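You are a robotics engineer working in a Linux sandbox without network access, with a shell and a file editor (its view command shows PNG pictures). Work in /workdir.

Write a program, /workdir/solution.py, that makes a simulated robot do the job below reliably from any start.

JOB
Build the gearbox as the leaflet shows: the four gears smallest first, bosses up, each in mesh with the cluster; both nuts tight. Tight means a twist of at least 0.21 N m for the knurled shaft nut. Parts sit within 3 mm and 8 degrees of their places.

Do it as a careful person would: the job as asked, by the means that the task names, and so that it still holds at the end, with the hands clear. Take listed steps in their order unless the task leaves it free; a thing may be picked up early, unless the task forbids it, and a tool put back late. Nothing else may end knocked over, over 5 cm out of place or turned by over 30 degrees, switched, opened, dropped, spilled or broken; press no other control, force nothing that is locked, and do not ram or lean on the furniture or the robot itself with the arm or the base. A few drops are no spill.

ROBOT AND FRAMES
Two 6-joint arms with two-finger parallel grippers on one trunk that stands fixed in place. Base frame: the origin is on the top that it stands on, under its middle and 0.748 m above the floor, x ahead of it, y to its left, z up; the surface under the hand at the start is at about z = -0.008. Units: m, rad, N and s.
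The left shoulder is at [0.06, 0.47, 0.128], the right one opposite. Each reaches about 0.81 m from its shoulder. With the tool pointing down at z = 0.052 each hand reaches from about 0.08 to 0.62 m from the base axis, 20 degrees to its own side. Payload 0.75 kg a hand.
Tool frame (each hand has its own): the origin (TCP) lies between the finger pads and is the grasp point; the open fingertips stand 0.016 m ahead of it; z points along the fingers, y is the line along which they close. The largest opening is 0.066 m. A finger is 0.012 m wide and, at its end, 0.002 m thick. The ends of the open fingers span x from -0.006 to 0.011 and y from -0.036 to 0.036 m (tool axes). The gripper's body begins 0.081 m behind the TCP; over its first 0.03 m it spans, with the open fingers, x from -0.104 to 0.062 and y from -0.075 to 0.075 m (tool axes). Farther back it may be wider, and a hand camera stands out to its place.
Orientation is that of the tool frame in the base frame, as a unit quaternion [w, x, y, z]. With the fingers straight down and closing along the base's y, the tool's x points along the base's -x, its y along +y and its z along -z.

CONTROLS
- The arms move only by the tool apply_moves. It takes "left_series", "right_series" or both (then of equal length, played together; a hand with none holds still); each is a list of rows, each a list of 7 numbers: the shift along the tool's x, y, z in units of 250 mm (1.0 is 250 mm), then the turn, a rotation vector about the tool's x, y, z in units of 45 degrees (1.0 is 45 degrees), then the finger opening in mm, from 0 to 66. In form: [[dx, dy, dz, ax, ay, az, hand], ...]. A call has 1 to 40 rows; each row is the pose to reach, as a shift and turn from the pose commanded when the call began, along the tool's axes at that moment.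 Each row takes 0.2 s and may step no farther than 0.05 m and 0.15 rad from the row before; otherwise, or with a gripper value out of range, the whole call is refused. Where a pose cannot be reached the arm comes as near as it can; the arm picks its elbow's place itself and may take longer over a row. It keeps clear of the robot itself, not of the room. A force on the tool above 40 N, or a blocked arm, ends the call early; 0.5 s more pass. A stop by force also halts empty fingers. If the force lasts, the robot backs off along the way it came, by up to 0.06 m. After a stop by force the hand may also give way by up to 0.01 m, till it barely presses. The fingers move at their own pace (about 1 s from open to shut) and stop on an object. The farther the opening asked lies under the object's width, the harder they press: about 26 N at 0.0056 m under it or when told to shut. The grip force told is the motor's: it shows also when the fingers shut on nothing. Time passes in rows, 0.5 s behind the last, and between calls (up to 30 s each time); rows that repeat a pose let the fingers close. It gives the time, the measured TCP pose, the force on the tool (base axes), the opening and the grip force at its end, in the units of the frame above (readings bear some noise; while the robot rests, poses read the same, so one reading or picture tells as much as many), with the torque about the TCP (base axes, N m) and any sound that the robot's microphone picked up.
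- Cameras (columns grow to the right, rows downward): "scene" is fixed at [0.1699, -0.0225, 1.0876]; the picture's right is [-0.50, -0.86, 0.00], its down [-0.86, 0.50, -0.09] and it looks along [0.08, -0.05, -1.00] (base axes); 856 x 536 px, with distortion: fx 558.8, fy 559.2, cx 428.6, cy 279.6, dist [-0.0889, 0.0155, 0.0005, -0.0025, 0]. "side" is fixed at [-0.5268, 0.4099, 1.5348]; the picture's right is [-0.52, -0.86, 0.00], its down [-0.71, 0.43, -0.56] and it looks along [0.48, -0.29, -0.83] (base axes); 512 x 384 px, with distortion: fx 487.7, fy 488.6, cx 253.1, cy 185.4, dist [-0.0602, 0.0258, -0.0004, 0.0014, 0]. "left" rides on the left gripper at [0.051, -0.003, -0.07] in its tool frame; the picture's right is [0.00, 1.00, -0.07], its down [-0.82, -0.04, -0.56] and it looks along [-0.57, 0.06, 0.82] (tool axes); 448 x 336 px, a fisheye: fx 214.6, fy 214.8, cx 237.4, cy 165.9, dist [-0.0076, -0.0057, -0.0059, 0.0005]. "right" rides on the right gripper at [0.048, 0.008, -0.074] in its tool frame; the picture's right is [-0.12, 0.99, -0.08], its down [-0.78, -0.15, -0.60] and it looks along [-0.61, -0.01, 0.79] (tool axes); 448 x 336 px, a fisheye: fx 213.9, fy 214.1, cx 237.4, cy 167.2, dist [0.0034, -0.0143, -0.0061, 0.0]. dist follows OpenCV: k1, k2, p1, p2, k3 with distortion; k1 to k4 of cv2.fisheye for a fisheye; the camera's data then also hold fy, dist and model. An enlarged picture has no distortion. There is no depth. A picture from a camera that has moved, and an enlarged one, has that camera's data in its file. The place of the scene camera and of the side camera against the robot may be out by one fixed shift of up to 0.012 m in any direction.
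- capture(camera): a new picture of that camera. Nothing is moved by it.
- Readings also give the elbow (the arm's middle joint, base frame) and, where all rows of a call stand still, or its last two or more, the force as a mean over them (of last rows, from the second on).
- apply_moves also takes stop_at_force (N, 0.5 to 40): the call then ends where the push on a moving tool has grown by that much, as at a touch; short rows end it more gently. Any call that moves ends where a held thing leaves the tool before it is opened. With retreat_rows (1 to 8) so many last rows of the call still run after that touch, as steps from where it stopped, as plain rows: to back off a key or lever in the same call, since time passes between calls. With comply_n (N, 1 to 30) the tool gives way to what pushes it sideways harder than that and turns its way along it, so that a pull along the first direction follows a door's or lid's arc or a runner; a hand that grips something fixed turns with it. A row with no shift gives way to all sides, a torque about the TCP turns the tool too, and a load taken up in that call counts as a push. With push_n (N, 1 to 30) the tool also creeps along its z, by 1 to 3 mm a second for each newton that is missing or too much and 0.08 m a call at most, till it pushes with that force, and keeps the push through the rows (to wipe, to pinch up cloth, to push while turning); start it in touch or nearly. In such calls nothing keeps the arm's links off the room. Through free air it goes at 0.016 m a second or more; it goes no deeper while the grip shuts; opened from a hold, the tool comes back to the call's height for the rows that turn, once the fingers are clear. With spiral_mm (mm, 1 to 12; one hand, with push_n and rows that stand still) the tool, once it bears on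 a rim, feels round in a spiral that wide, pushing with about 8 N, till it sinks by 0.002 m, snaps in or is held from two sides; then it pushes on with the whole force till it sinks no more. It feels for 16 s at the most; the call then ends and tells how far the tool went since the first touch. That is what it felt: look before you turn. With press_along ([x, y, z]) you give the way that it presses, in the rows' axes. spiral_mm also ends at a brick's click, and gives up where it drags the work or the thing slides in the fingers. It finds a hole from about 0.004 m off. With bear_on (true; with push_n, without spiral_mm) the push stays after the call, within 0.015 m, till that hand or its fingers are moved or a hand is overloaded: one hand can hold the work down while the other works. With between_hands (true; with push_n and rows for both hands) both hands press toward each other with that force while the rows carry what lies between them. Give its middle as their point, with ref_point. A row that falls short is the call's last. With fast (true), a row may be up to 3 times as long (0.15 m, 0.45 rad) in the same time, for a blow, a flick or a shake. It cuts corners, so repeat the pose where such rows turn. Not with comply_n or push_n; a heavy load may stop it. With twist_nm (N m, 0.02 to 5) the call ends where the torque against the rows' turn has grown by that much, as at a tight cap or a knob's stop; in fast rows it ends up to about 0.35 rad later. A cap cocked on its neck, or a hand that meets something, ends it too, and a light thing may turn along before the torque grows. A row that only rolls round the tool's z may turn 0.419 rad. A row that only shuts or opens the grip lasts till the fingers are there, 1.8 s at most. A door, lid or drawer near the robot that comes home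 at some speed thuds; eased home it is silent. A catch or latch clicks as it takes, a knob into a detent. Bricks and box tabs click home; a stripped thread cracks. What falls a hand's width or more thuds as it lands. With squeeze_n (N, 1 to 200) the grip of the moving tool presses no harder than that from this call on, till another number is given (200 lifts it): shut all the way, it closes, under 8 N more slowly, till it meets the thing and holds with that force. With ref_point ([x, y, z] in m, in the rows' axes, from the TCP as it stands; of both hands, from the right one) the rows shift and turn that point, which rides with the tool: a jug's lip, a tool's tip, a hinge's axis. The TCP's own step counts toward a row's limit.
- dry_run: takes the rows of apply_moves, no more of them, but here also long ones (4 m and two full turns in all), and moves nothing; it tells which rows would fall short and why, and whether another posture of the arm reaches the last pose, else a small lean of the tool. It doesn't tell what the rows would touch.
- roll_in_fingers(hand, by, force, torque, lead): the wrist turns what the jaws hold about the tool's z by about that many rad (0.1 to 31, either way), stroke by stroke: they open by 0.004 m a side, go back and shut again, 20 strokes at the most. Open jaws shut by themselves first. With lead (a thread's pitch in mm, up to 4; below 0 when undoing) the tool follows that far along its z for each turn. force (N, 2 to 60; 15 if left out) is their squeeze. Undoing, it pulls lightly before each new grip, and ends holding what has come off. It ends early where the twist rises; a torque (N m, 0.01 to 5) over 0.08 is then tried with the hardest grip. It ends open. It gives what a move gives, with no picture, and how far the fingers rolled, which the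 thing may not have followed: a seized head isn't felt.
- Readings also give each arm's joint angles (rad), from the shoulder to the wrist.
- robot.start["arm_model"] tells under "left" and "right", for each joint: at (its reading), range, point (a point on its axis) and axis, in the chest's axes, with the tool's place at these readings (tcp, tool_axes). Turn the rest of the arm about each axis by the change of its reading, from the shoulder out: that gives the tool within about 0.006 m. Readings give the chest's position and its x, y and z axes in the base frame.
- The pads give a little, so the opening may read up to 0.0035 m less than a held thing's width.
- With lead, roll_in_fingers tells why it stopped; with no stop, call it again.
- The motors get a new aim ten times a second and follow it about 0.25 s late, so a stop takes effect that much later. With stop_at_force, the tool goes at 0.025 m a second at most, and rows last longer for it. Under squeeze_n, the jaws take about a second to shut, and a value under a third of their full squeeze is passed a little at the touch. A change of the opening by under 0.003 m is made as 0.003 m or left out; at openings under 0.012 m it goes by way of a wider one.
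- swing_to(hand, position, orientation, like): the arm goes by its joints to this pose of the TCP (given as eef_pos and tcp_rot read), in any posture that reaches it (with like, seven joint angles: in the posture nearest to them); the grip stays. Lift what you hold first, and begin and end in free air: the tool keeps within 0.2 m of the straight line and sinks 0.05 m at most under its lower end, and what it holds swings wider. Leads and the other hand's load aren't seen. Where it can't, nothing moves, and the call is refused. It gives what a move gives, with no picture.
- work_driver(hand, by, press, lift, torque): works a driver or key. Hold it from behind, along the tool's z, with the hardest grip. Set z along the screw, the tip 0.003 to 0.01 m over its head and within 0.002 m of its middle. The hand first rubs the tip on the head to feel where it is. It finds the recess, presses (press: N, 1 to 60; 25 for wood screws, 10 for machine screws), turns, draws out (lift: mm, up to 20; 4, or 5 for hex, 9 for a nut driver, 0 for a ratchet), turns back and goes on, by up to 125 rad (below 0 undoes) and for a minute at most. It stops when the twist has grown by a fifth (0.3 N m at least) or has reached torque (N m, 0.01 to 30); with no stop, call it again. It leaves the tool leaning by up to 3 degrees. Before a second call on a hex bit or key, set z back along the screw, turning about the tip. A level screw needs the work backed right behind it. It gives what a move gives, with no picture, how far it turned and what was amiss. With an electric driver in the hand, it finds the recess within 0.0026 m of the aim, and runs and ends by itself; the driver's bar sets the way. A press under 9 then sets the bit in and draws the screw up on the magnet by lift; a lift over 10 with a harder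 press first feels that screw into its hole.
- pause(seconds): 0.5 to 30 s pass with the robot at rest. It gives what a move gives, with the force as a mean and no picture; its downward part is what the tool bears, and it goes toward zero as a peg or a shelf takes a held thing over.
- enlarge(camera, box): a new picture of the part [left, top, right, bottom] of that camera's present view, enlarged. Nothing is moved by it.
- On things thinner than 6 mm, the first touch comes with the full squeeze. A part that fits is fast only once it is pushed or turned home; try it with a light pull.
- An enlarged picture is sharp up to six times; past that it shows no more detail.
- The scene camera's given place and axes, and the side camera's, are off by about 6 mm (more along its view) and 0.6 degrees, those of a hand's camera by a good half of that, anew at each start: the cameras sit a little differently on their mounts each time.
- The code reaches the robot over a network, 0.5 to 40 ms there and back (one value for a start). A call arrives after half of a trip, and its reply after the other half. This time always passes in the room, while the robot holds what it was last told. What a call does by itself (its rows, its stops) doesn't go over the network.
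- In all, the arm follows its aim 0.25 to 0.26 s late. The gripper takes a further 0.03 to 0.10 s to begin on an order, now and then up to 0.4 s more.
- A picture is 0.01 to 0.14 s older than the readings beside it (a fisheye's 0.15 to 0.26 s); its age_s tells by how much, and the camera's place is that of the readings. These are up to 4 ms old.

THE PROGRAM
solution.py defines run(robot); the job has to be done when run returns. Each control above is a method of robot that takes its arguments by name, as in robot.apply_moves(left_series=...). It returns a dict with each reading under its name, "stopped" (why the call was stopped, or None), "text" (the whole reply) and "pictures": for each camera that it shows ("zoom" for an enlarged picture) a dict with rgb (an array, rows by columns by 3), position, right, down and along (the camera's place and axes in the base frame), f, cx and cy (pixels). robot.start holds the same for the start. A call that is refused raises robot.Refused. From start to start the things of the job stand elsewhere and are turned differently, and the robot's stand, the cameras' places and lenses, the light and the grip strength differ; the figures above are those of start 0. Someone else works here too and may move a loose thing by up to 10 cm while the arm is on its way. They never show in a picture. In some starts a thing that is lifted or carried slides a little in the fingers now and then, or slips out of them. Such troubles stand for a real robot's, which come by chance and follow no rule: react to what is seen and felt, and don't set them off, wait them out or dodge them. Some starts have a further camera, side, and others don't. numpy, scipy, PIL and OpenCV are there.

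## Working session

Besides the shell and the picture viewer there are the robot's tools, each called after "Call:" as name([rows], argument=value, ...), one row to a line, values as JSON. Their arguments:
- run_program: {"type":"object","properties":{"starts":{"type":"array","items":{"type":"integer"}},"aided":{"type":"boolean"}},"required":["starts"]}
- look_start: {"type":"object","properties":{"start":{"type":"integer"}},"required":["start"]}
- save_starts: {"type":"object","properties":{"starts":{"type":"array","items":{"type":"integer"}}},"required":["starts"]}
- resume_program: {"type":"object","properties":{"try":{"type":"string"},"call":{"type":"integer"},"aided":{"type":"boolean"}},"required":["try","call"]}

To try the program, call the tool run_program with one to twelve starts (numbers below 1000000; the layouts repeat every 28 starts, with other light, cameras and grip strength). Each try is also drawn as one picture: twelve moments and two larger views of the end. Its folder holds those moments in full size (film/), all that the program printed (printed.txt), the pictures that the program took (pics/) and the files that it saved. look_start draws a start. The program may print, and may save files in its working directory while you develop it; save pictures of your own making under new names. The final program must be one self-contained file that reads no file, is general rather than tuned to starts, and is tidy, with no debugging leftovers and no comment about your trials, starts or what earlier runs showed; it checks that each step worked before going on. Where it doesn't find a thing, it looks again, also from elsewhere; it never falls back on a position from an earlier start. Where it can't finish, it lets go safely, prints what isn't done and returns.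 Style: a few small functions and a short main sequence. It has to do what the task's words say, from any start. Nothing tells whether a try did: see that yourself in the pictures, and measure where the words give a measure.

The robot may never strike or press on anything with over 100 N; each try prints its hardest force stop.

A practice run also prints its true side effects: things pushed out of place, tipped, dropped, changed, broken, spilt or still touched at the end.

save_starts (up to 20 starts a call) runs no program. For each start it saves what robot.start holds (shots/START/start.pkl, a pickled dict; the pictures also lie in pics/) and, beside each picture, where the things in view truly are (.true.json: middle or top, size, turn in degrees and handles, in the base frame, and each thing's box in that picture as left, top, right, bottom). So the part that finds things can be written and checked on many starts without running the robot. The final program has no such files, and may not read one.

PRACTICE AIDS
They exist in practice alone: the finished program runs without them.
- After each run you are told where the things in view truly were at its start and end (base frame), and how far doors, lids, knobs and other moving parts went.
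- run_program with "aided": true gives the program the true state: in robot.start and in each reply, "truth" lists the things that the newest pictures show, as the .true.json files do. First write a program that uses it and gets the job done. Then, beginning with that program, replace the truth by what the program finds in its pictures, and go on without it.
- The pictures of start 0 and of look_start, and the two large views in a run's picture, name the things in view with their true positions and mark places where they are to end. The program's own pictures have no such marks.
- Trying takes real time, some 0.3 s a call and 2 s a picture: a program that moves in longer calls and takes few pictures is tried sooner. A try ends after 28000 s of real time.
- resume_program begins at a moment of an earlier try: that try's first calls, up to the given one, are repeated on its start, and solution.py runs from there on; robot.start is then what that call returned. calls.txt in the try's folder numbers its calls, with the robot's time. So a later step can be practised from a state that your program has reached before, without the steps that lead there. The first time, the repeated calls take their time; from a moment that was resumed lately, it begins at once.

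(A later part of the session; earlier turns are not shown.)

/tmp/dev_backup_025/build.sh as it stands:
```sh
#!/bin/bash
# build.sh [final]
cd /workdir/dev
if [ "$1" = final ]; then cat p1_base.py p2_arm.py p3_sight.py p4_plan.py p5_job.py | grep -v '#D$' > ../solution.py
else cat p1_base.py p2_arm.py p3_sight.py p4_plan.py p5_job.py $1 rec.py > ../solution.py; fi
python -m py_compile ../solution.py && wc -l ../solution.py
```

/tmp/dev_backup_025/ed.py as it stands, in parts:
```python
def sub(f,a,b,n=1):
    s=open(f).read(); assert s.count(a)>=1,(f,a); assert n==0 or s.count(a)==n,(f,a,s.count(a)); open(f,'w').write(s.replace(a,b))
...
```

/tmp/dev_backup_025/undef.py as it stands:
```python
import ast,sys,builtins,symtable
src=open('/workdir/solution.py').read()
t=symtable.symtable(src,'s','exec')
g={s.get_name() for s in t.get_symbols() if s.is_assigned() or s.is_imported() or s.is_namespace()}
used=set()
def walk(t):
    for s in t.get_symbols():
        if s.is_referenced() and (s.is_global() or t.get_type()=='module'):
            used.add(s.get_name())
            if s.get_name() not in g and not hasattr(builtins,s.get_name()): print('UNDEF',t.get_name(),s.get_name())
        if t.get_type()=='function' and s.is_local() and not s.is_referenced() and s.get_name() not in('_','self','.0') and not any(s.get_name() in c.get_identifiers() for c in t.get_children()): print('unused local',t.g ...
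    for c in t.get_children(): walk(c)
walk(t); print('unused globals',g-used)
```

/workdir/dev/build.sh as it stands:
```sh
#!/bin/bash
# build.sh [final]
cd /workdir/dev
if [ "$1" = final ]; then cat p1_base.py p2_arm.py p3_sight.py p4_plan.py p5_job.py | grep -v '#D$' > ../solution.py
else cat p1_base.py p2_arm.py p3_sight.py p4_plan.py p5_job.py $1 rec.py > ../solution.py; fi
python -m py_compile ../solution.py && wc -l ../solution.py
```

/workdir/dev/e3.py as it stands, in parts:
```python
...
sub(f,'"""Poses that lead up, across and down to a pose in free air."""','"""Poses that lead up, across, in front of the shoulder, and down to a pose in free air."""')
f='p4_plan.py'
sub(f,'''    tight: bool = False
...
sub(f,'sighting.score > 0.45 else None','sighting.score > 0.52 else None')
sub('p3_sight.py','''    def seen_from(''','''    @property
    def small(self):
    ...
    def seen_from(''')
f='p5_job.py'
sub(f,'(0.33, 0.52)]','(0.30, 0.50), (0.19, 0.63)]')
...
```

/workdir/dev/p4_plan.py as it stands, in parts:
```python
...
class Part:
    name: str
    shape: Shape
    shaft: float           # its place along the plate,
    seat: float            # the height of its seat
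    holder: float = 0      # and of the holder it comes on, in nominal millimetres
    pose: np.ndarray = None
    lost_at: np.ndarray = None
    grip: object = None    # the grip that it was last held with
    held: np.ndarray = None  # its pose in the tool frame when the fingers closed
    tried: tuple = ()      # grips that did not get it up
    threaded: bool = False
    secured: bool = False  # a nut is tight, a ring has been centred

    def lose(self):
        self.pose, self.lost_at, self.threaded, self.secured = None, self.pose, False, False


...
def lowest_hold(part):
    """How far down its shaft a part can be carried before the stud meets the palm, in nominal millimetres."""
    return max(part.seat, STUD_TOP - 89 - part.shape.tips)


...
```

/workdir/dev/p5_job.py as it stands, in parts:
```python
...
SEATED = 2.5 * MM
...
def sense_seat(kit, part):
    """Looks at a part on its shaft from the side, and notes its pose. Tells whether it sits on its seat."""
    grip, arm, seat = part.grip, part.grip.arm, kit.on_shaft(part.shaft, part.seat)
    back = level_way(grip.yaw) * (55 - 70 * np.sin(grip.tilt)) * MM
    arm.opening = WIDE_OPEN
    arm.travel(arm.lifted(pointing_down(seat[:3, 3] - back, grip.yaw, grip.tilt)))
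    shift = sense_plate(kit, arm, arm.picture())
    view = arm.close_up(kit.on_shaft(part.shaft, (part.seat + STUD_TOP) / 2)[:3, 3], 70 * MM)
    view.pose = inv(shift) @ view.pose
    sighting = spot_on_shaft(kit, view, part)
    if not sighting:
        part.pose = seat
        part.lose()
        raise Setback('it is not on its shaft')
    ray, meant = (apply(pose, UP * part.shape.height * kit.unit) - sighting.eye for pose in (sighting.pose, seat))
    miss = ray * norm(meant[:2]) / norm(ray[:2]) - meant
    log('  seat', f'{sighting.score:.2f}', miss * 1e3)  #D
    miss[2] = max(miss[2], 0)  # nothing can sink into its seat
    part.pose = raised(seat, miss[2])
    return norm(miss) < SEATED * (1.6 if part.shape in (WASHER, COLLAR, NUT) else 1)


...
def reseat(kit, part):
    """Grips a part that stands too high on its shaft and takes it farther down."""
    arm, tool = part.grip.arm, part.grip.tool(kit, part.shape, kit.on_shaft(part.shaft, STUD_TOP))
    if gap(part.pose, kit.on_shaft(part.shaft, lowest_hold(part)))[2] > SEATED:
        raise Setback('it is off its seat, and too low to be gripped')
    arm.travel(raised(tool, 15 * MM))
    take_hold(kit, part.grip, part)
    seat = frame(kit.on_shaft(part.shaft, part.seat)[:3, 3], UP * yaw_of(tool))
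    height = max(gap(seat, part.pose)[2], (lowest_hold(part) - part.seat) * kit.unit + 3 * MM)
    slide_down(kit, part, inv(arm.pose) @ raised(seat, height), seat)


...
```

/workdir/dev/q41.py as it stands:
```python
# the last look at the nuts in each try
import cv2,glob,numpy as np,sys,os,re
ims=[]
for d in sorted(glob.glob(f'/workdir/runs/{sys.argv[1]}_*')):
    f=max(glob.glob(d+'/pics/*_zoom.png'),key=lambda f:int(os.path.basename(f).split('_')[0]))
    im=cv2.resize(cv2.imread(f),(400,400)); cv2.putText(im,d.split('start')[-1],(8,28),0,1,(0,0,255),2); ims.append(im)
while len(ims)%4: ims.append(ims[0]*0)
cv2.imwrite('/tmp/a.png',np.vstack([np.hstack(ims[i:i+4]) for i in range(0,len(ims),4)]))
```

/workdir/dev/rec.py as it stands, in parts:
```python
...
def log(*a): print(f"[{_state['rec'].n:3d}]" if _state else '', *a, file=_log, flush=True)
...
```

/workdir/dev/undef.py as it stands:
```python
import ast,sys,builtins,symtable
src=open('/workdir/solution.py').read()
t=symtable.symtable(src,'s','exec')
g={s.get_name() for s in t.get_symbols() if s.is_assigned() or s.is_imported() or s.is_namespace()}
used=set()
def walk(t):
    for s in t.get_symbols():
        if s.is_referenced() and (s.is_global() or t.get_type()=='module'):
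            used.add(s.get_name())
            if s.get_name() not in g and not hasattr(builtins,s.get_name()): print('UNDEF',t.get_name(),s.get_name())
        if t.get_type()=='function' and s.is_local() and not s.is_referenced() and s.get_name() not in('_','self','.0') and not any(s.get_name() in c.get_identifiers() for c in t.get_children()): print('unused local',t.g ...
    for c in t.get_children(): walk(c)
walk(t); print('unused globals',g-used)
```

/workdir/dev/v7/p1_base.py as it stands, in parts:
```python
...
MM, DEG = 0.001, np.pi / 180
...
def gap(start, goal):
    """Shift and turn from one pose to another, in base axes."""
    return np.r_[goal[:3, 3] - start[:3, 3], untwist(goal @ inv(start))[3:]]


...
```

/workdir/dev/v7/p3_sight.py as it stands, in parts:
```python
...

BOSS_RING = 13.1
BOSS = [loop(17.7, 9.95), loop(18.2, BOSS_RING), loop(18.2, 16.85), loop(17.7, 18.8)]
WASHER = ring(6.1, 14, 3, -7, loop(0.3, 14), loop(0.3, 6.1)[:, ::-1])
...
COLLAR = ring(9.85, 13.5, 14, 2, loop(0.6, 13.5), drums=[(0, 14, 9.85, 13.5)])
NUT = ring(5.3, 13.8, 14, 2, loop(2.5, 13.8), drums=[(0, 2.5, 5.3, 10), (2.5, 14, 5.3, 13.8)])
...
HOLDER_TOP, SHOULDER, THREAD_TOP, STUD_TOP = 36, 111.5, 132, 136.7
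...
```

Call:
run_program(starts=[102,106,108,109,110,111,112,114])

```text
start 102: the program ran to its end; ended at 1173 s after 679 calls; force stops 0; side effects: none; picture: runs/048_start102/film.png
truly, at the start (base frame, m): bronze washer middle [0.297, 0.31, 0.03], turned -95.0 degrees; spacer collar middle [0.141, -0.023, 0.001], turned -175.0 degrees; black shim middle [0.293, 0.264, 0.03], turned -95.0 degrees; stepped gear cluster middle [0.136, 0.101, 0.035], turned 154.0 degrees; smallest gear middle [0.303, -0.371, 0.003], turned 94.0 degrees; small gear middle [0.408, 0.275, 0.003], turned -166.0 degrees; large gear middle [0.085, -0.217, 0.003], turned -77.0 degrees; largest gear middle [0.345, -0.254, 0.003], turned 110.0 degrees; bearing bridge middle [0.353, 0.185, 0.001], turned -139.0 degrees; knurled shaft nut middle [0.192, -0.01, 0.002], turned -179.0 degrees; knurled shaft nut middle [0.168, -0.175, 0.002], turned 148.0 degrees; leaflet middle [0.584, -0.033, 0.127], turned -102.0 degrees; throttle slide middle [0.434, 0.421, 0.036], turned -70.0 degrees; knurled tower cap middle [0.37, 0.431, 0.011], turned -112.0 degrees; orange air filter middle [0.285, 0.476, 0.02], turned -70.0 degrees; red choke plunger middle [0.437, 0.474, 0.032], turned -95.0 degrees
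truly, at the end (base frame, m): bronze washer middle [0.284, -0.005, 0.017], turned -67.0 degrees; spacer collar middle [0.278, -0.061, 0.022], turned -172.0 degrees; black shim middle [0.278, -0.061, 0.096], turned -92.0 degrees; stepped gear cluster middle [0.284, -0.006, 0.058], turned -133.0 degrees; smallest gear middle [0.278, -0.061, 0.037], turned 133.0 degrees; small gear middle [0.279, -0.061, 0.053], turned 142.0 degrees; large gear middle [0.278, -0.061, 0.07], turned -99.0 degrees; largest gear middle [0.279, -0.061, 0.086], turned 135.0 degrees; bearing bridge middle [0.281, -0.033, 0.103], turned 84.0 degrees; knurled shaft nut middle [0.283, -0.006, 0.115], turned 91.0 degrees; knurled shaft nut middle [0.278, -0.061, 0.115], turned 70.0 degrees; orange air filter middle [0.285, 0.476, 0.02], turned -70.0 degrees
The gearbox is built.

start 106: the program ran to its end; ended at 1106 s after 730 calls; force stops 0; side effects: none; picture: runs/048_start106/film.png
truly, at the start (base frame, m): bronze washer middle [0.174, 0.346, 0.028], turned -92.0 degrees; spacer collar middle [0.384, -0.287, -0.002], turned 161.0 degrees; black shim middle [0.172, 0.297, 0.028], turned -92.0 degrees; stepped gear cluster middle [0.01, 0.176, 0.033], turned -111.0 degrees; smallest gear middle [0.333, 0.287, 0.0], turned -119.0 degrees; small gear middle [-0.011, -0.159, 0.0], turned -146.0 degrees; large gear middle [0.111, -0.205, 0.0], turned -18.0 degrees; largest gear middle [0.248, -0.351, 0.0], turned 114.0 degrees; bearing bridge middle [0.316, 0.067, -0.003], turned 126.0 degrees; knurled shaft nut middle [0.225, 0.36, -0.002], turned -157.0 degrees; knurled shaft nut middle [0.248, -0.252, -0.002], turned -77.0 degrees; throttle slide middle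 [0.304, 0.472, 0.027], turned -67.0 degrees; knurled tower cap middle [0.245, 0.442, 0.006], turned -152.0 degrees; red choke plunger middle [0.305, 0.518, 0.024], turned -92.0 degrees; leaflet middle [0.484, -0.011, 0.117], turned -82.0 degrees; orange air filter middle [0.216, 0.513, 0.013], turned -37.0 degrees
truly, at the end (base frame, m): bronze washer middle [0.177, 0.03, 0.014], turned 105.0 degrees; spacer collar middle [0.174, -0.029, 0.019], turned -150.0 degrees; black shim middle [0.174, -0.028, 0.097], turned -98.0 degrees; stepped gear cluster middle [0.177, 0.03, 0.057], turned -87.0 degrees; smallest gear middle [0.174, -0.029, 0.035], turned -37.0 degrees; small gear middle [0.175, -0.028, 0.052], turned -173.0 degrees; large gear middle [0.175, -0.028, 0.07], turned -22.0 degrees; largest gear middle [0.174, -0.028, 0.087], turned 157.0 degrees; bearing bridge middle [0.176, 0.001, 0.105], turned 87.0 degrees; knurled shaft nut middle [0.174, -0.028, 0.117], turned -172.0 degrees; knurled shaft nut middle [0.177, 0.03, 0.118], turned -5.0 degrees; slide spring middle [0.213, 0.657, 0.005], turned -133.0 degrees; brass main jet middle [0.309, 0.611, 0.019], turned -92.0 degrees; silver pilot jet middle [0.307, 0.564, 0.021], turned -92.0 degrees; orange air filter middle [0.216, 0.513, 0.013], turned -37.0 degrees; red choke plunger middle [0.305, 0.518, 0.024], turned -92.0 degrees
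The gearbox is built.

start 108: the program ran to its end; ended at 1300 s after 1386 calls; force stops 0; side effects: none; picture: runs/048_start108/film.png
truly, at the start (base frame, m): bronze washer middle [0.239, 0.279, 0.034], turned -90.0 degrees; spacer collar middle [0.335, -0.197, 0.005], turned -87.0 degrees; black shim middle [0.239, 0.231, 0.034], turned -90.0 degrees; stepped gear cluster middle [0.137, 0.156, 0.04], turned -151.0 degrees; smallest gear middle [0.34, -0.317, 0.007], turned -5.0 degrees; small gear middle [0.397, -0.445, 0.007], turned -112.0 degrees; large gear middle [0.144, -0.273, 0.007], turned 124.0 degrees; largest gear middle [0.45, 0.276, 0.007], turned 50.0 degrees; bearing bridge middle [0.304, 0.153, 0.004], turned 90.0 degrees; knurled shaft nut middle [0.158, -0.378, 0.005], turned -125.0 degrees; knurled shaft nut middle [0.098, -0.054, 0.005], turned 72.0 degrees; leaflet middle [0.48, -0.011, 0.128], turned -86.0 degrees; throttle slide middle [0.364, 0.406, 0.038], turned -65.0 degrees; knurled tower cap middle [0.3, 0.389, 0.014], turned -106.0 degrees; white plug middle [0.524, -0.766, 0.005], turned -90.0 degrees; red choke plunger middle [0.362, 0.456, 0.034], turned -90.0 degrees
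truly, at the end (base frame, m): bronze washer middle [0.256, -0.036, 0.021], turned -101.0 degrees; spacer collar middle [0.256, -0.095, 0.026], turned 2.0 degrees; black shim middle [0.256, -0.094, 0.103], turned -93.0 degrees; stepped gear cluster middle [0.256, -0.036, 0.063], turned -145.0 degrees; smallest gear middle [0.257, -0.094, 0.042], turned 32.0 degrees; small gear middle [0.257, -0.094, 0.059], turned -54.0 degrees; large gear middle [0.257, -0.094, 0.076], turned 121.0 degrees; largest gear middle [0.257, -0.094, 0.093], turned -4.0 degrees; bearing bridge middle [0.256, -0.066, 0.11], turned 90.0 degrees; knurled shaft nut middle [0.256, -0.037, 0.123], turned -156.0 degrees; knurled shaft nut middle [0.256, -0.094, 0.122], turned 118.0 degrees; slide spring middle [0.323, 0.601, 0.012], turned -70.0 degrees; orange air filter middle [0.197, 0.467, 0.022], turned -32.0 degrees; brass main jet middle [0.362, 0.556, 0.029], turned -90.0 degrees; silver pilot jet middle [0.362, 0.506, 0.031], turned -90.0 degrees
The gearbox is built.

start 109: the program ran to its end; ended at 1140 s after 830 calls; force stops 0; side effects: none; picture: runs/048_start109/film.png
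truly, at the start (base frame, m): bronze washer middle [0.262, 0.319, 0.028], turned -90.0 degrees; spacer collar middle [0.127, -0.24, 0.0], turned 17.0 degrees; black shim middle [0.262, 0.273, 0.028], turned -90.0 degrees; stepped gear cluster middle [0.088, 0.192, 0.033], turned 53.0 degrees; smallest gear middle [0.322, -0.422, 0.002], turned 130.0 degrees; small gear middle [0.111, -0.075, 0.002], turned 67.0 degrees; large gear middle [0.368, -0.216, 0.002], turned 15.0 degrees; largest gear middle [0.372, 0.313, 0.002], turned 29.0 degrees; bearing bridge middle [0.405, 0.077, -0.001], turned -105.0 degrees; knurled shaft nut middle [0.125, 0.033, 0.0], turned 18.0 degrees; knurled shaft nut middle [0.205, -0.196, 0.0], turned 90.0 degrees; leaflet middle [0.566, -0.049, 0.132], turned -91.0 degrees; knurled tower cap middle [0.311, 0.395, 0.009], turned -138.0 degrees; throttle slide middle [0.389, 0.445, 0.033], turned -65.0 degrees
truly, at the end (base frame, m): bronze washer middle [0.276, 0.004, 0.015], turned -81.0 degrees; spacer collar middle [0.275, -0.052, 0.02], turned 8.0 degrees; black shim middle [0.276, -0.052, 0.094], turned -99.0 degrees; stepped gear cluster middle [0.276, 0.004, 0.056], turned 80.0 degrees; smallest gear middle [0.276, -0.052, 0.035], turned -177.0 degrees; small gear middle [0.275, -0.052, 0.052], turned 129.0 degrees; large gear middle [0.276, -0.052, 0.068], turned 46.0 degrees; largest gear middle [0.276, -0.053, 0.085], turned -8.0 degrees; bearing bridge middle [0.276, -0.025, 0.101], turned 89.0 degrees; knurled shaft nut middle [0.275, -0.052, 0.113], turned -31.0 degrees; knurled shaft nut middle [0.276, 0.004, 0.114], turned 61.0 degrees; orange air filter middle [0.271, 0.593, 0.017], turned -58.0 degrees; brass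 main jet middle [0.389, 0.596, 0.024], turned -90.0 degrees; slide spring middle [0.329, 0.547, 0.007], turned -103.0 degrees; silver pilot jet middle [0.389, 0.545, 0.026], turned -90.0 degrees
The gearbox is built.

start 110: the program ran to its end; ended at 1226 s after 977 calls; force stops 0; side effects: none; picture: runs/048_start110/film.png
truly, at the start (base frame, m): bronze washer middle [0.265, 0.33, 0.036], turned -89.0 degrees; spacer collar middle [0.099, -0.055, 0.007], turned 8.0 degrees; black shim middle [0.266, 0.282, 0.036], turned -89.0 degrees; stepped gear cluster middle [0.237, 0.151, 0.041], turned 76.0 degrees; smallest gear middle [0.195, -0.389, 0.009], turned -122.0 degrees; small gear middle [0.371, -0.266, 0.009], turned -107.0 degrees; large gear middle [0.362, 0.267, 0.009], turned -35.0 degrees; largest gear middle [0.225, -0.202, 0.009], turned 26.0 degrees; bearing bridge middle [0.401, 0.14, 0.006], turned 75.0 degrees; knurled shaft nut middle [0.194, -0.001, 0.007], turned 2.0 degrees; knurled shaft nut middle [0.37, -0.119, 0.007], turned 165.0 degrees; throttle slide middle [0.389, 0.46, 0.039], turned -64.0 degrees; knurled tower cap middle [0.264, 0.428, 0.015], turned -142.0 degrees; red choke plunger middle [0.386, 0.509, 0.035], turned -89.0 degrees; leaflet middle [0.57, -0.084, 0.134], turned -88.0 degrees; orange air filter middle [0.222, 0.506, 0.023], turned -139.0 degrees
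truly, at the end (base frame, m): bronze washer middle [0.288, 0.015, 0.022], turned -80.0 degrees; spacer collar middle [0.289, -0.042, 0.028], turned 33.0 degrees; black shim middle [0.288, -0.042, 0.104], turned -68.0 degrees; stepped gear cluster middle [0.287, 0.015, 0.065], turned 74.0 degrees; smallest gear middle [0.288, -0.043, 0.043], turned -92.0 degrees; small gear middle [0.289, -0.042, 0.06], turned -76.0 degrees; large gear middle [0.288, -0.042, 0.077], turned -80.0 degrees; largest gear middle [0.288, -0.043, 0.094], turned 31.0 degrees; bearing bridge middle [0.288, -0.014, 0.111], turned 91.0 degrees; knurled shaft nut middle [0.288, -0.042, 0.123], turned -150.0 degrees; knurled shaft nut middle [0.287, 0.015, 0.123], turned -84.0 degrees; orange air filter middle [0.222, 0.506, 0.023], turned -139.0 degrees; slide spring middle [0.306, 0.545, 0.013], turned -68.0 degrees; brass main jet middle [0.384, 0.608, 0.03], turned -89.0 degrees; float chamber lid middle [0.322, 0.942, 0.007], turned -89.0 degrees; silver pilot jet middle [0.385, 0.558, 0.032], turned -89.0 degrees
The gearbox is built.

start 111: the program ran to its end; ended at 2491 s after 1877 calls; force stops 0; side effects: none; picture: runs/048_start111/film.png
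truly, at the start (base frame, m): bronze washer middle [0.28, 0.225, 0.031], turned -97.0 degrees; spacer collar middle [0.1, 0.037, 0.003], turned 67.0 degrees; black shim middle [0.275, 0.178, 0.031], turned -97.0 degrees; stepped gear cluster middle [0.173, 0.28, 0.037], turned -14.0 degrees; smallest gear middle [0.095, -0.209, 0.004], turned 142.0 degrees; small gear middle [0.455, 0.147, 0.004], turned 94.0 degrees; large gear middle [0.427, -0.478, 0.004], turned -36.0 degrees; largest gear middle [0.27, -0.318, 0.004], turned 171.0 degrees; bearing bridge middle [0.308, 0.051, 0.002], turned -30.0 degrees; knurled shaft nut middle [0.224, -0.429, 0.003], turned -118.0 degrees; knurled shaft nut middle [0.401, -0.071, 0.003], turned -103.0 degrees; leaflet middle [0.533, -0.166, 0.128], turned -97.0 degrees; throttle slide middle [0.42, 0.337, 0.035], turned -72.0 degrees; knurled tower cap middle [0.318, 0.362, 0.011], turned -134.0 degrees; red choke plunger middle [0.425, 0.386, 0.031], turned -97.0 degrees
truly, at the end (base frame, m): bronze washer middle [0.259, -0.089, 0.018], turned 165.0 degrees; spacer collar middle [0.251, -0.146, 0.023], turned -37.0 degrees; black shim middle [0.252, -0.146, 0.099], turned -96.0 degrees; stepped gear cluster middle [0.259, -0.089, 0.06], turned -13.0 degrees; smallest gear middle [0.252, -0.146, 0.038], turned 114.0 degrees; small gear middle [0.252, -0.146, 0.055], turned 84.0 degrees; large gear middle [0.252, -0.146, 0.072], turned 154.0 degrees; largest gear middle [0.252, -0.146, 0.089], turned -168.0 degrees; bearing bridge middle [0.255, -0.118, 0.106], turned 82.0 degrees; knurled shaft nut middle [0.252, -0.146, 0.119], turned -172.0 degrees; knurled shaft nut middle [0.258, -0.09, 0.119], turned 66.0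 degrees; float chamber lid middle [0.421, 0.824, 0.003], turned -97.0 degrees
The gearbox is built.

start 112: the program ran to its end; ended at 1192 s after 660 calls; force stops 1, the hardest at 40 N; side effects: none; picture: runs/048_start112/film.png
truly, at the start (base frame, m): bronze washer middle [0.262, 0.228, 0.029], turned -91.0 degrees; spacer collar middle [0.297, -0.458, -0.001], turned 79.0 degrees; black shim middle [0.265, 0.179, 0.029], turned -86.0 degrees; stepped gear cluster middle [0.183, 0.179, 0.034], turned -127.0 degrees; smallest gear middle [0.349, 0.215, 0.001], turned 64.0 degrees; small gear middle [0.4, -0.454, 0.001], turned -138.0 degrees; large gear middle [0.425, -0.305, 0.001], turned -61.0 degrees; largest gear middle [0.149, -0.16, 0.001], turned 20.0 degrees; bearing bridge middle [0.405, -0.007, -0.002], turned -89.0 degrees; knurled shaft nut middle [0.423, 0.08, -0.001], turned -26.0 degrees; knurled shaft nut middle [0.319, 0.033, -0.001], turned 31.0 degrees; knurled tower cap middle [0.315, 0.318, 0.007], turned -137.0 degrees; throttle slide middle [0.379, 0.365, 0.029], turned -61.0 degrees; leaflet middle [0.604, -0.11, 0.126], turned -79.0 degrees; red choke plunger middle [0.375, 0.412, 0.025], turned -86.0 degrees; orange air filter middle [0.239, 0.424, 0.014], turned -49.0 degrees
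truly, at the end (base frame, m): bronze washer middle [0.297, -0.085, 0.015], turned -77.0 degrees; spacer collar middle [0.3, -0.145, 0.021], turned 127.0 degrees; black shim middle [0.301, -0.145, 0.1], turned -133.0 degrees; stepped gear cluster middle [0.297, -0.085, 0.059], turned -119.0 degrees; smallest gear middle [0.301, -0.144, 0.036], turned 11.0 degrees; small gear middle [0.301, -0.145, 0.054], turned -81.0 degrees; large gear middle [0.301, -0.145, 0.072], turned -27.0 degrees; largest gear middle [0.301, -0.145, 0.09], turned 0.0 degrees; bearing bridge middle [0.299, -0.115, 0.108], turned 93.0 degrees; knurled shaft nut middle [0.297, -0.085, 0.121], turned -116.0 degrees; knurled shaft nut middle [0.3, -0.145, 0.12], turned -42.0 degrees; slide spring middle [0.32, 0.524, 0.004], turned -105.0 degrees
The gearbox is built.

start 114: the program ran to its end; ended at 1204 s after 670 calls; force stops 1, the hardest at 40 N; side effects: none; picture: runs/048_start114/film.png
truly, at the start (base frame, m): bronze washer middle [0.244, 0.324, 0.026], turned -86.0 degrees; spacer collar middle [0.409, 0.049, -0.003], turned 116.0 degrees; black shim middle [0.247, 0.279, 0.026], turned -87.0 degrees; stepped gear cluster middle [0.107, 0.175, 0.031], turned -6.0 degrees; smallest gear middle [0.108, -0.188, -0.001], turned -81.0 degrees; small gear middle [0.465, 0.273, -0.001], turned 39.0 degrees; large gear middle [0.397, -0.202, -0.001], turned -45.0 degrees; largest gear middle [0.402, -0.309, -0.001], turned 119.0 degrees; bearing bridge middle [0.417, -0.08, -0.004], turned -78.0 degrees; knurled shaft nut middle [0.454, -0.412, -0.003], turned -143.0 degrees; knurled shaft nut middle [0.304, -0.293, -0.003], turned 90.0 degrees; leaflet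 middle [0.599, -0.045, 0.124], turned -93.0 degrees; throttle slide middle [0.363, 0.459, 0.03], turned -62.0 degrees; knurled tower cap middle [0.248, 0.46, 0.006], turned -110.0 degrees
truly, at the end (base frame, m): bronze washer middle [0.277, 0.012, 0.013], turned -76.0 degrees; spacer collar middle [0.281, -0.044, 0.018], turned 122.0 degrees; black shim middle [0.28, -0.044, 0.092], turned -77.0 degrees; stepped gear cluster middle [0.277, 0.012, 0.054], turned 10.0 degrees; smallest gear middle [0.281, -0.044, 0.033], turned -98.0 degrees; small gear middle [0.281, -0.044, 0.049], turned 0.0 degrees; large gear middle [0.28, -0.044, 0.066], turned -15.0 degrees; largest gear middle [0.28, -0.044, 0.083], turned 163.0 degrees; bearing bridge middle [0.279, -0.016, 0.099], turned -87.0 degrees; knurled shaft nut middle [0.277, 0.012, 0.112], turned 142.0 degrees; knurled shaft nut middle [0.28, -0.044, 0.111], turned -8.0 degrees; slide spring middle [0.237, 0.637, 0.003], turned -122.0 degrees; orange air filter middle [0.268, 0.563, 0.015], turned -80.0 degrees; brass main jet middle [0.353, 0.61, 0.021], turned -87.0 degrees; silver pilot jet middle [0.356, 0.56, 0.023], turned -87.0 degrees; red fibre gasket middle [0.219, 1.027, 0.018], turned -87.0 degrees
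The gearbox is built.
```

```bash
cd /workdir/dev; python q34.py 048 | grep -E "####|SB|UPR" | cut -c1-190; grep -h "lean" ../runs/048*/log.txt | awk '{printf "%s/%s ", $(NF-1), $NF}'; echo; grep -h "tight" ../runs/048*/log.txt | cut -c1-90; python q41.py 048
```

```text
##### 048_start102
##### 048_start106
211 coll R10 |d2 1.2/3 SB:'it does not go on i
##### 048_start108
898 brid L20 SB:left tool
928 brid L20 SB:left tool
##### 048_start109
##### 048_start110
343 coll R10 SB:'it is not where it 
##### 048_start111
282 wash L20 |d5 4.2/2 SB:'it does not go on i
315 wash L20 |d2 0.8/4 SB:'it does not go on i SB:left tool
361 wash L20 |d3 1.7/-1 SB:'it does not go on i
389 wash L20 |d0 3.4/-1 SB:'it does not go on i SB:left tool
603 clus L30 |d0 1.0/0 SB:'it does not go on i
626 clus L30 |d7 0.9/0 SB:'it does not go on i
761 gear R10 |d2 0.2/5 c5 c4 c5 c4 c4 c4 c4 c3 c3 c3 c3 c3 c3 c3 SB:'it catches on its s seat3.5 c3 c3 c3 c3 c3 c3 c3 c3 c3 c3 c3 c2 c3 c2 SB:'it catches on its s seat2.6 c3 c3 c3 c3 c3 c3 c
989 gear R0 |d0 0.1/8 c4 c4 c3 c3 c3 c3 c3 c3 c3 c3 c3 c3 c3 c3 SB:'it catches on its s seat3.5 c3 c3 c3 c3 c3 c3 c4 c3 c3 c3 c3 c3 c3 c3 SB:'it catches on its s seat3.9 c3 c2 c2 c2 seat3.6 
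##### 048_start112
403 brid R10 SB:force
417 brid R10 SB:'it is not where it 
##### 048_start114
218 gear L0 relay SB:'it is not where it 
0.67/0.0 0.64/0.0 0.60/0.0 0.62/-2.0 0.64/0.0 0.65/0.0 0.65/-2.0 0.62/-2.0 0.63/2.0 0.57/0.0 0.57/0.0 0.57/2.0 0.53/2.0 0.53/0.0 0.63/0.0 0.63/-2.0 
[566]   tight -0.47 w 23.3 [0.4 1.1] [-0.12, -0.06, 0.0] 33.2
[670]   tight -0.03 w 23.1 [-0.2 -0.5] [0.15, -0.11, -0.18] 33.1
[625]   tight -0.00 w 24.1 [-0.4 -0.8] [-0.23, 0.18, -0.1] 32.7
[720]   tight -0.03 w 24.5 [ 1.4 -1.6] [0.34, 0.2, -0.02] 33.2
[1090]   tight -0.46 w 24.1 [-0.1 -0.6] [0.27, -0.01, -0.07] 32.7
[1377]   tight -0.38 w 23.8 [-0.3  0.4] [-0.43, 0.08, -0.09] 33.0
[699]   tight -0.25 w 23.1 [ 0.1 -0.7] [-0.37, 0.06, -0.08] 29.7
[820]   tight -0.23 w 23.1 [-0.4  1.2] [0.1, 0.27, -0.15] 30.3
[854]   tight -0.50 w 23.9 [ 0.5 -0.4] [0.06, 0.05, -0.04] 32.8
[968]   tight 0.03 w 23.6 [0.9 1.6] [0.32, -0.15, -0.12] 33.5
[1778]   tight -0.18 w 23.7 [-0.2 -0.6] [0.01, -0.2, -0.15] 33.2
[1868]   tight -0.34 w 23.7 [ 0.2 -0.2] [-0.32, 0.09, -0.13] 33.3
[548]   tight -0.27 w 24.8 [-0.3 -0.9] [0.35, -0.19, -0.11] 33.0
[651]   tight -0.48 w 24.8 [-0.   0.5] [0.24, -0.27, -0.09] 33.0
[548]   tight 0.15 w 23.0 [0.8 1.4] [-0.08, -0.09, -0.1] 33.0
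[660]   tight -0.06 w 23.0 [0.6 0.4] [-0.07, 0.04, -0.11] 33.5
```

View /tmp/a.png

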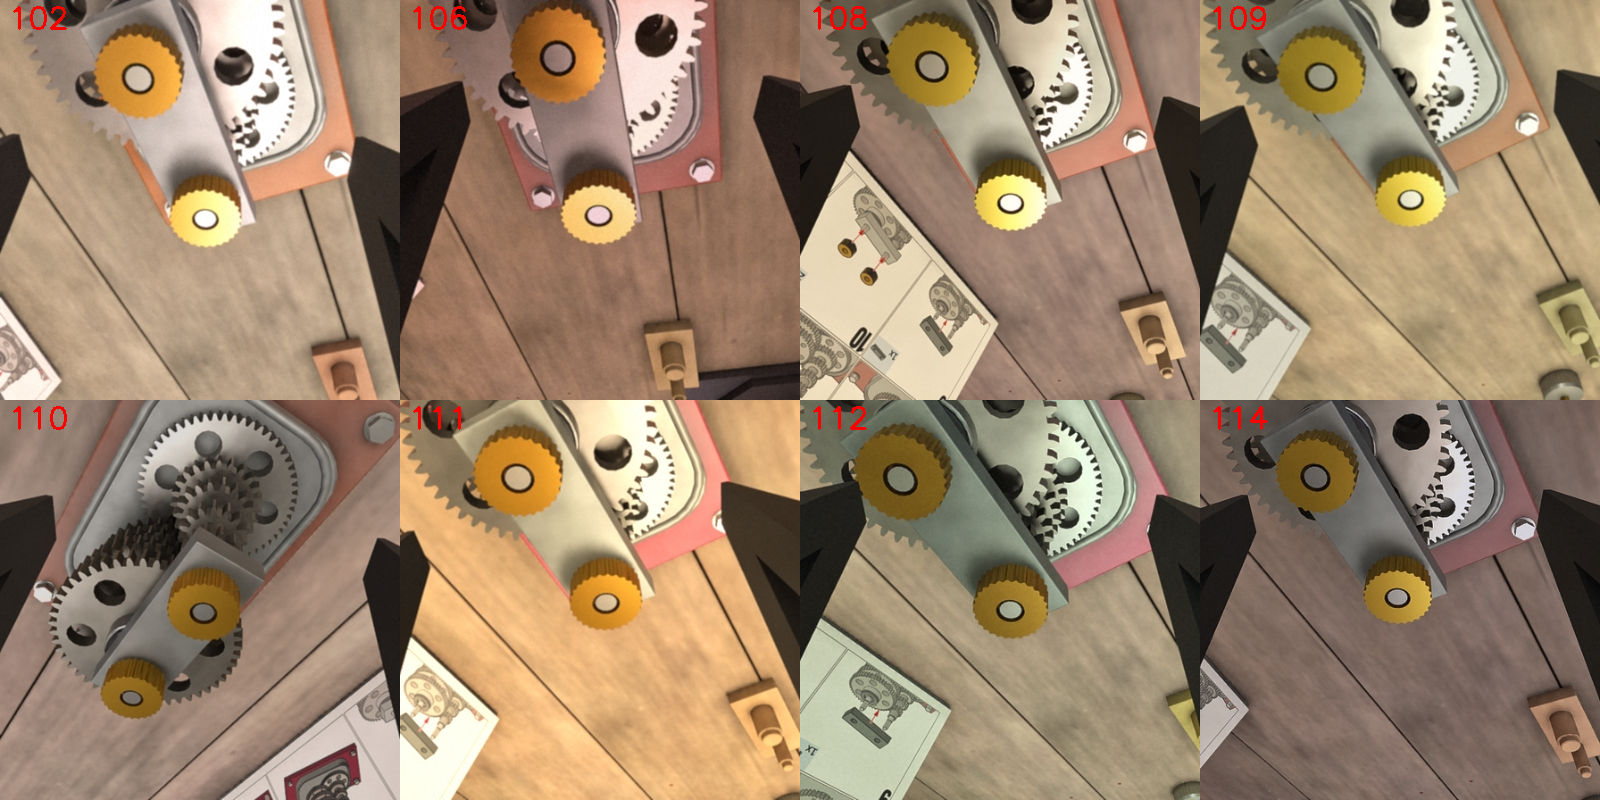

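```bash
cd /workdir/dev; python q34.py 048_start111 | sed -E 's/(c[0-9] ){4,}/cN.. /g; s/SB:.it catches on its s/SBc/g' | cut -c1-300; grep -E "calibration|shafts" ../runs/048_start111/log.txt | tail -2 | cut -c1-250; ./L 048_start111 282 760 120 | grep -E "held|plate|enter|seat|depth" | cut -c1-80; ls ../runs/048_start111/ov | grep seat | tr '\n' ' '
```

```text
##### 048_start111
282 wash L20 |d5 4.2/2 SB:'it does not go on i
315 wash L20 |d2 0.8/4 SB:'it does not go on i SB:left tool
361 wash L20 |d3 1.7/-1 SB:'it does not go on i
389 wash L20 |d0 3.4/-1 SB:'it does not go on i SB:left tool
434 wash R0 |d4 0.3/9 c92 seat0.2
545 coll R30 |d4 0.5/7 c74 c73 c72 seat-3.0
603 clus L30 |d0 1.0/0 SB:'it does not go on i
626 clus L30 |d7 0.9/0 SB:'it does not go on i
664 clus L30 |d0 1.3/6 seat-1.4
697 gear R0 |d5 0.3/9 c5 seat1.5
743 gear L0 relay
761 gear R10 |d2 0.2/5 cN.. SBc seat3.5 cN.. SBc seat2.6 cN.. SBc seat2.8 cN.. SBc seat2.7 seat2.7 seat2.0
989 gear R0 |d0 0.1/8 cN.. SBc seat3.5 cN.. SBc seat3.9 cN.. seat3.6 cN.. seat3.6 cN.. seat4.3 cN.. seat3.6 cN.. seat3.2 cN.. seat3.6 cN.. seat3.6 cN.. seat2.8 cN.. SBc seat3.6 c3 c2 seat2.8 cN.. seat3.6 cN.. seat3.6 cN.. SBc seat3.5 cN.. seat3.6 c2 c2 c2 seat3.6 cN.. seat-0.5
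1517 gear R0 |d0 0.8/8 c5 seat0.0
1545 shim L0 relay
1559 shim R0 |d0 1.0/8 seat-0.4 seat-0.4
1602 brid R0 |d4 0.5/6 c2 seat-1.6
1681 nut R-10 relay
1696 nut R0 |d1 2.0/-1 c14 seat7.0 T seat-0.4
1785 nut R0  |d5 1.8/5 seat7.7 T seat0.3
[ 55] calibration [1.3 1.6 1.  1.  1.4 0.7 1.1 1.2 4.7 1.3 1.2 1.1 1.3 4.3] [663, 628, 424, 654, 608, 488, 555, 683, 457, 503, 598, 710, 340, 363] -0.0007417300436413175
[ 64] shafts [39. 10.] 0.941 0.945 [ 249.6 -118.5   -1.6] [ 0.5 -0.2 -0.8 -0.  -0.  -0.2]
[294]   depth [-3.7 -3. ]
[294]   held 0.58 w -1.2 [ 0.4 -0.3 -1.3] 
[296]   plate [ 0.5 -0.6 -0. ] 
[308]   enter [ 1.5 -3.9 -1.5] 0.92
[328]   depth [-3.2 -4.9]
[328]   held 0.48 w -1.7 [ 0.3  0.2 -5.1] 
[330]   plate [ 0.4  0.4 -0.1] 
[336]   enter [-0.1 -0.8 -4. ] 0.92
[339]    .. apply_moves {'stopped': 'stopped in row 16 (left hand): the held thi
[339] SETBACK 'stopped in row 16 (left hand): the held thing left the tool; the 
[372]   depth [-3.8 -5. ]
[372]   held 0.51 w -1.7 [-0.2  0.6 -5.4] 
[374]   plate [ 0.5 -0.4 -0.1] 
[382]   enter [ 1.5 -0.7  0.6] 0.92
[404]   depth [-4.1 -4.9]
[404]   held 0.51 w -1.7 [-0.4  0.5 -5.2] 
[406]   plate [ 0.4 -0.4 -0.1] 
[408]   enter [ 1.  -3.3  0.9] 0.93
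[411]    .. apply_moves {'stopped': 'stopped in row 8 (left hand): the held thin
[411] SETBACK 'stopped in row 8 (left hand): the held thing left the tool; the c
[448]   depth [-4.6 -5.7]
[448]   held 0.73 w -1.4 [ 0.1  0.7 -4.3] 
[450]   plate [-0.6 -0.  -0.7] 
[460]   enter [ 0.2  0.2 -8.6] 0.78
[473]   plate [-0.6  0.1 -0.1] 
[475]   seat 0.51 [-0.1 -0.3  0.2]
[566]   depth [-3.3 -2.2]
[566]   held 0.60 w -1.1 [-0.7  0.6 -2.3] 
[568]   plate [-0.  -1.  -1.4] 
[579]   enter [ 0.2  0.5 -7.1] 0.52
[595]   plate [-0.1 -0.9 -1.3] 
[597]   seat 0.43 [-0.4  0.3 -3. ]
[615]   depth [-4.9 -2.3]
[615]   held 0.67 w -1.2 [ 0.9  0.5 -1.2  0.  -0.1] 
[617]   plate [ 0.2 -0.5  0.3] 
[619]   enter [ 0.3 -1.  -0.3] 0.91
[639]   depth [-4.9 -1.9]
[639]   held 0.61 w -1.2 [ 0.3  0.3 -2.2  0.  -0.2] 
[641]   plate [ 0.1  0.2 -0.1] 
[657]   enter [ 0.2 -0.9 -0. ] 0.92
[675]   depth [-5.1 -1.9]
[675]   held 0.64 w -1.0 [ 0.3  0.5 -1.1  0.1 -0.1] 
[677]   plate [ 0.2 -0.4  0.2] 
[679]   enter [-0.4  1.2 -6.2] 0.91
[695]   plate [ 0.2  0.  -0.2] 
[697]   seat 0.39 [-0.7 -0.3 -1.4]
[711]   depth [-1.3 -1.4]
[711]   held 0.66 w -0.9 [0.9 0.5 0.4] 
[713]   plate [ 0.2  0.3 -0.1] 
[728]   enter [-0.1 -0.3 -9.4] 0.69
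[741]   plate [ 0.   0.2 -0.4] 
[743]   seat 0.45 [ 0.2 -0.1  1.5]
0475_seat.jpg 0597_seat.jpg 0697_seat.jpg 0743_seat.jpg 0830_seat.jpg 0873_seat.jpg 0916_seat.jpg 0957_seat.jpg 0972_seat.jpg 0989_seat.jpg 1050_seat.jpg 1093_seat.jpg 1113_seat.jpg 1135_seat.jpg 1155_seat.jpg 1189_seat.jpg 1211_seat.jpg 1232_seat.jpg 1254_seat.jpg 1282_seat.jpg 1325_seat.jpg 1343_seat.jpg 1369_seat.jpg 1409_seat.jpg 1454_seat.jpg 1475_seat.jpg 1493_seat.jpg 1517_seat.jpg 1545_seat.jpg 1586_seat.jpg 1602_seat.jpg 1642_seat.jpg 1729_seat.jpg 1785_seat.jpg 1822_seat.jpg 1875_seat.jpg 
```

```bash
cd /workdir/dev; ./L 048_start111 697 743 120 | grep -v descend | cut -c1-80; ./L 048_start111 1494 1517 120 | cut -c1-80;  cat > q48.py <<'E'
import re,glob,sys
nums=lambda s:[float(x) for x in re.findall(r'-?\d+\.\d*',s)]
rows=[]
for f in sorted(glob.glob('/workdir/runs/0[345]*/log.txt')):
    if int(f.split('/')[-2][:3])<39: continue
    cur=None; name=''
    for l in open(f):
        if ']' not in l or not l.startswith('['): continue
        n=l[1:l.index(']')].strip(); t=l[l.index(']')+1:].strip()
        if t.startswith('plan'): name=t
        if 'gear' not in name or 'cluster' in name: continue
        if t.startswith('enter'): cur=dict(d=f.split('/')[-2],name=name.split()[1],h=[],c=[],st=nums(t)[-1])
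        if cur is None: continue
        if t.startswith(('sink','hop')): cur['h'].append(nums(t)[2])
        if 'caught' in t and nums(t)[2]<10: cur['c'].append(nums(t)[2])
        if t.startswith('SETBACK'): cur=None
        elif t.startswith('seat'): cur['seat']=nums(t)[3]; rows.append(cur); cur=None
import numpy as np
if __name__=='__main__':
    c=[r for r in rows if r['c']]; print(len(rows),len(c))
    P=lambda x:np.percentile(x,[0,5,25,50,75,95,100]).round(1)
    print('first catch',P([r['c'][0] for r in c])); print('last catch',P([r['c'][-1] for r in c])); print('drop',P([r['c'][-1]-r['h'][-1] for r in c])); print('final',P([r['h'][-1] for r in c]),P([r['h'][-1] for r in rows if not r['c']]))
    for r in rows:
        if r['c'] and r['c'][-1]-r['h'][-1]<2.6 or r['seat']>.6: print(r['d'],r['name'],r['st'],r['h'][-7:],r['seat'])
E
python q48.py
```

```text
[697]   on shaft 0.39 
[697]   seat 0.39 [-0.7 -0.3 -1.4]
[697] ===== smallest gear 740.8
[697] plan smallest gear 10 (0 10) right [ 0.   0.  83.9 60.1] None
[701]   inspect 0.70 [ 0.6 -1.9] 
[706]   at grip [ 0.1 -0.2  0. ]
[711]   depth [-1.3 -1.4]
[711]   held 0.66 w -0.9 [0.9 0.5 0.4] 
[713]   plate [ 0.2  0.3 -0.1] 
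[728]   enter [-0.1 -0.3 -9.4] 0.69
[729]   sink 51 [-0.1 -0.5 50.4] 
[730]   sink 39 [-0.1 -0.8 38. ] 
[731]   sink 27 [ 0.1 -0.6 25.6] 
[732]   sink 15 [-0.1 -0.6 13.8] 
[733]   sink 3 [ 0.1 -1.1  6.3] 
[734]   sink -1 [ 0.4 -0.7  5.3] caught
[735]   hop [0.6 0.  4.3]
[736]   sink -1 [0.7 0.2 3.8] 
[741]   plate [ 0.   0.2 -0.4] 
[743]   on shaft 0.45 
[743]   seat 0.45 [ 0.2 -0.1  1.5]
[743] ===== small gear 806.8
[743] plan small gear 34 (0 0) left [  0.    0.  -39.8 -78.9] [132. 103.]
[1496]    descend 0 [-2.1 -0.1 -0.6]
[1498]    descend 1 [ 0.6  0.3 -1.2]
[1499]    descend 0 [-0.   0.6  1.6]
[1499]   at grip [0.  0.6 1.6]
[1501]   sink -3 [0.1 0.1 3.3] caught
[1502]   hop [0.3 0.2 3.1]
[1503]   sink -3 [0.3 0.3 3. ] caught
[1504]   hop [0.1 0.2 3.3]
[1505]   sink -3 [0.1 0.3 3.3] caught
[1506]   hop [0.1 0.1 3.1]
[1507]   sink -3 [0.1 0.2 3.1] caught
[1508]   hop [0.2 0.1 3.3]
[1509]   sink -3 [0.2 0.1 3.3] caught
[1510]   hop [-0.   0.9 -1.9]
[1515]   plate [-0.   0.2 -0.8] 
[1517]   on shaft 0.43 
[1517]   seat 0.43 [-0.4  0.3 -0.5]
[1517] ===== largest gear 1928.2
[1517] plan largest gear 0 (0 0) right [ 0.   0.  37.1 60.1] None
181 128
first catch [2.7 3.7 4.8 5.3 6.  6.9 7.6]
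last catch [2.5 3.1 4.3 5.1 5.8 6.7 7.5]
drop [0.6 2.  3.9 4.6 5.  5.5 6.6]
final [-2.1 -1.  -0.   0.8  1.4  2.1  3.8] [-1.7 -0.3  0.7  1.2  1.7  3.1  3.5]
039_start62 large 0.88 [7.4, 4.2, 3.1, 2.5, 3.8, 3.7, 1.8] -1.4
039_start62 largest 0.88 [8.2, 5.8, 6.2, 4.3, 3.6, 2.5, 1.7] -0.0
039_start66 largest 0.86 [5.3, 5.3, 5.3, 5.3, 5.3, 5.3, 0.8] 0.8
040_start69 smallest 0.54 [59.7, 53.1, 40.7, 29.2, 17.4, 5.9, 3.2] 3.5
040_start69 largest 0.71 [5.8, 3.4, 2.1] 2.5
040_start74 large 0.83 [17.9, 9.3, 4.3, 4.2, 4.3, 4.1, 2.0] -1.4
044_start104 large 0.76 [5.3, 4.9, 4.9, 4.2, 4.2, 4.1, 1.9] -0.9
044_start113 large 0.69 [6.2, 5.9, 6.7, 5.6, 3.5, 2.5, 1.7] -0.5
044_start90 large 0.88 [12.0, 7.0, 4.6, 5.0, 4.2, 3.7, 2.0] 0.0
045_start101 smallest 0.8 [19.4, 9.2, 5.4, 5.3, 4.6, 4.3, 3.7] 2.8
045_start131 smallest 0.62 [9.5, 6.3, 6.3, 6.3, 6.3, 6.2, 3.7] -1.6
045_start131 largest 0.62 [5.4, 5.4, 5.6, 5.5, 2.9, 2.5, 1.8] 0.0
048_start106 largest 0.82 [5.4, 1.2] 0.9
048_start108 large 0.77 [17.8, 8.2, 5.5, 0.4] 0.8
048_start111 smallest 0.69 [38.0, 25.6, 13.8, 6.3, 5.3, 4.3, 3.8] 1.5
```

```bash
cd /workdir/dev; cat > /tmp/e.py <<'E'
import sys; sys.path.insert(0,'/workdir/dev')
from ed import *
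f='p5_job.py'
sub('p4_plan.py',"    return max(part.seat, STUD_TOP - 89 - part.shape.tips)","    return part.seat if part.shape.bossed else max(part.seat, STUD_TOP - 89 - part.shape.tips)")
sub('p4_plan.py',"# a nut is tight, a ring has been centred","# a nut is tight, a ring has been centred, another part has been worked down anew")
sub(f,"""    return norm(miss) < SEATED * (1.6 if part.shape in (WASHER, COLLAR, NUT) else 1)
""","""    maybe_unmeshed = part.shape.bossed and not part.secured and miss[2] > SEATED / 2
    return norm(miss) < SEATED * (1.6 if part.shape in (WASHER, COLLAR, NUT) else 1) and not maybe_unmeshed
""")
sub(f,"""    height = max(gap(seat, part.pose)[2], (lowest_hold(part) - part.seat) * kit.unit + 3 * MM)
""","""    least = lowest_hold(part) - part.seat + (UNMESHED if part.shape.bossed else 3)
    height, part.secured = max(gap(seat, part.pose)[2], least * kit.unit), True
""")
sub('p3_sight.py',"BOSS_RING = 13.1\n","UNMESHED = 5.4  # how much too high a gear stands on the teeth of its pinion\nBOSS_RING = 13.1\n")
E
python /tmp/e.py; ./L 048_start112 403 440 200 | cut -c1-200; grep -n -B6 -A3 "passed its limit" ../runs/048_start114/log.txt | cut -c1-160
```

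```text
[403]   on shaft 0.56 
[403]   seat 0.56 [ 0.6 -0.5 -1.3]
[403] ===== bridge 701.6
[403] plan bridge 12 (7 5) right [10.   0.  89.9 93.3] None
[406]   inspect 0.76 [0.3 0.6] 
[408]    descend 0 [ 0.1 -1.3 -1.4]
[409]    descend 0 [-1.3 -2.4 -8.3]
[411]    descend 1 [-0.8 -1.8 -8.5]
[413]    descend 2 [-0.8 -0.5 -8.6]
[415]    descend 3 [-0.7 -4.1 -7.6]
[417]    .. apply_moves {'stopped': 'stopped in row 2 (right hand): the force on the tool passed its limit at 40 N (the readings are from after the stop); the commanded pose is now the measured one'}
[417] SETBACK 'stopped in row 2 (right hand): the force on the tool passed its limit a [array([406.5,  -6.4,  20.4])]
[417] plan bridge 20 (15 5) right [10.   0.  90.4 93.3] None
[420]   inspect 0.23 [9.  8.4] 
[420] SETBACK 'it is not where it was seen') [array([407.9,  -6. ,  70.1])]
[430]   candidate 0.77 [419.  -58.   -6.5]
[439]   examine 0.77 [418.6 -57.7  -7.9] [ 0.8 -0.4] ['', '', '']
[439] plan bridge 17 (16 1) right [  0.    0.  262.9  93.3] None
335-[584]   enter [-0.4 -0.1 -2.2] 0.93
336-[586]   lean 0.63 -2.0 
337-[592]   plate [ 0.1  0.1 -0.3] 
338-[594]   on shaft 0.72 
339-[594]   seat 0.72 [-0.4  0.2  9.3]
340-[601]   pinch [ 0.6 -0.7  1.5]
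341:[603]    .. apply_moves {'stopped': 'stopped in row 10 (left hand): the force on the tool passed its limit at 40 N (the readings are from after the stop); t
342-[603]   stroke -0.3 w 23.7 [ 3.3 -2.3]
343-[608]   pinch [-0.4 -0.1 -2.3]
344-[610]   stroke 0.4 w 25.0 [ 1.4 -0.3]
```

```bash
cd /workdir/dev; ./build.sh; python undef.py | grep -v "unused local"
```

```text
1819 ../solution.py
unused globals {'run'}
```

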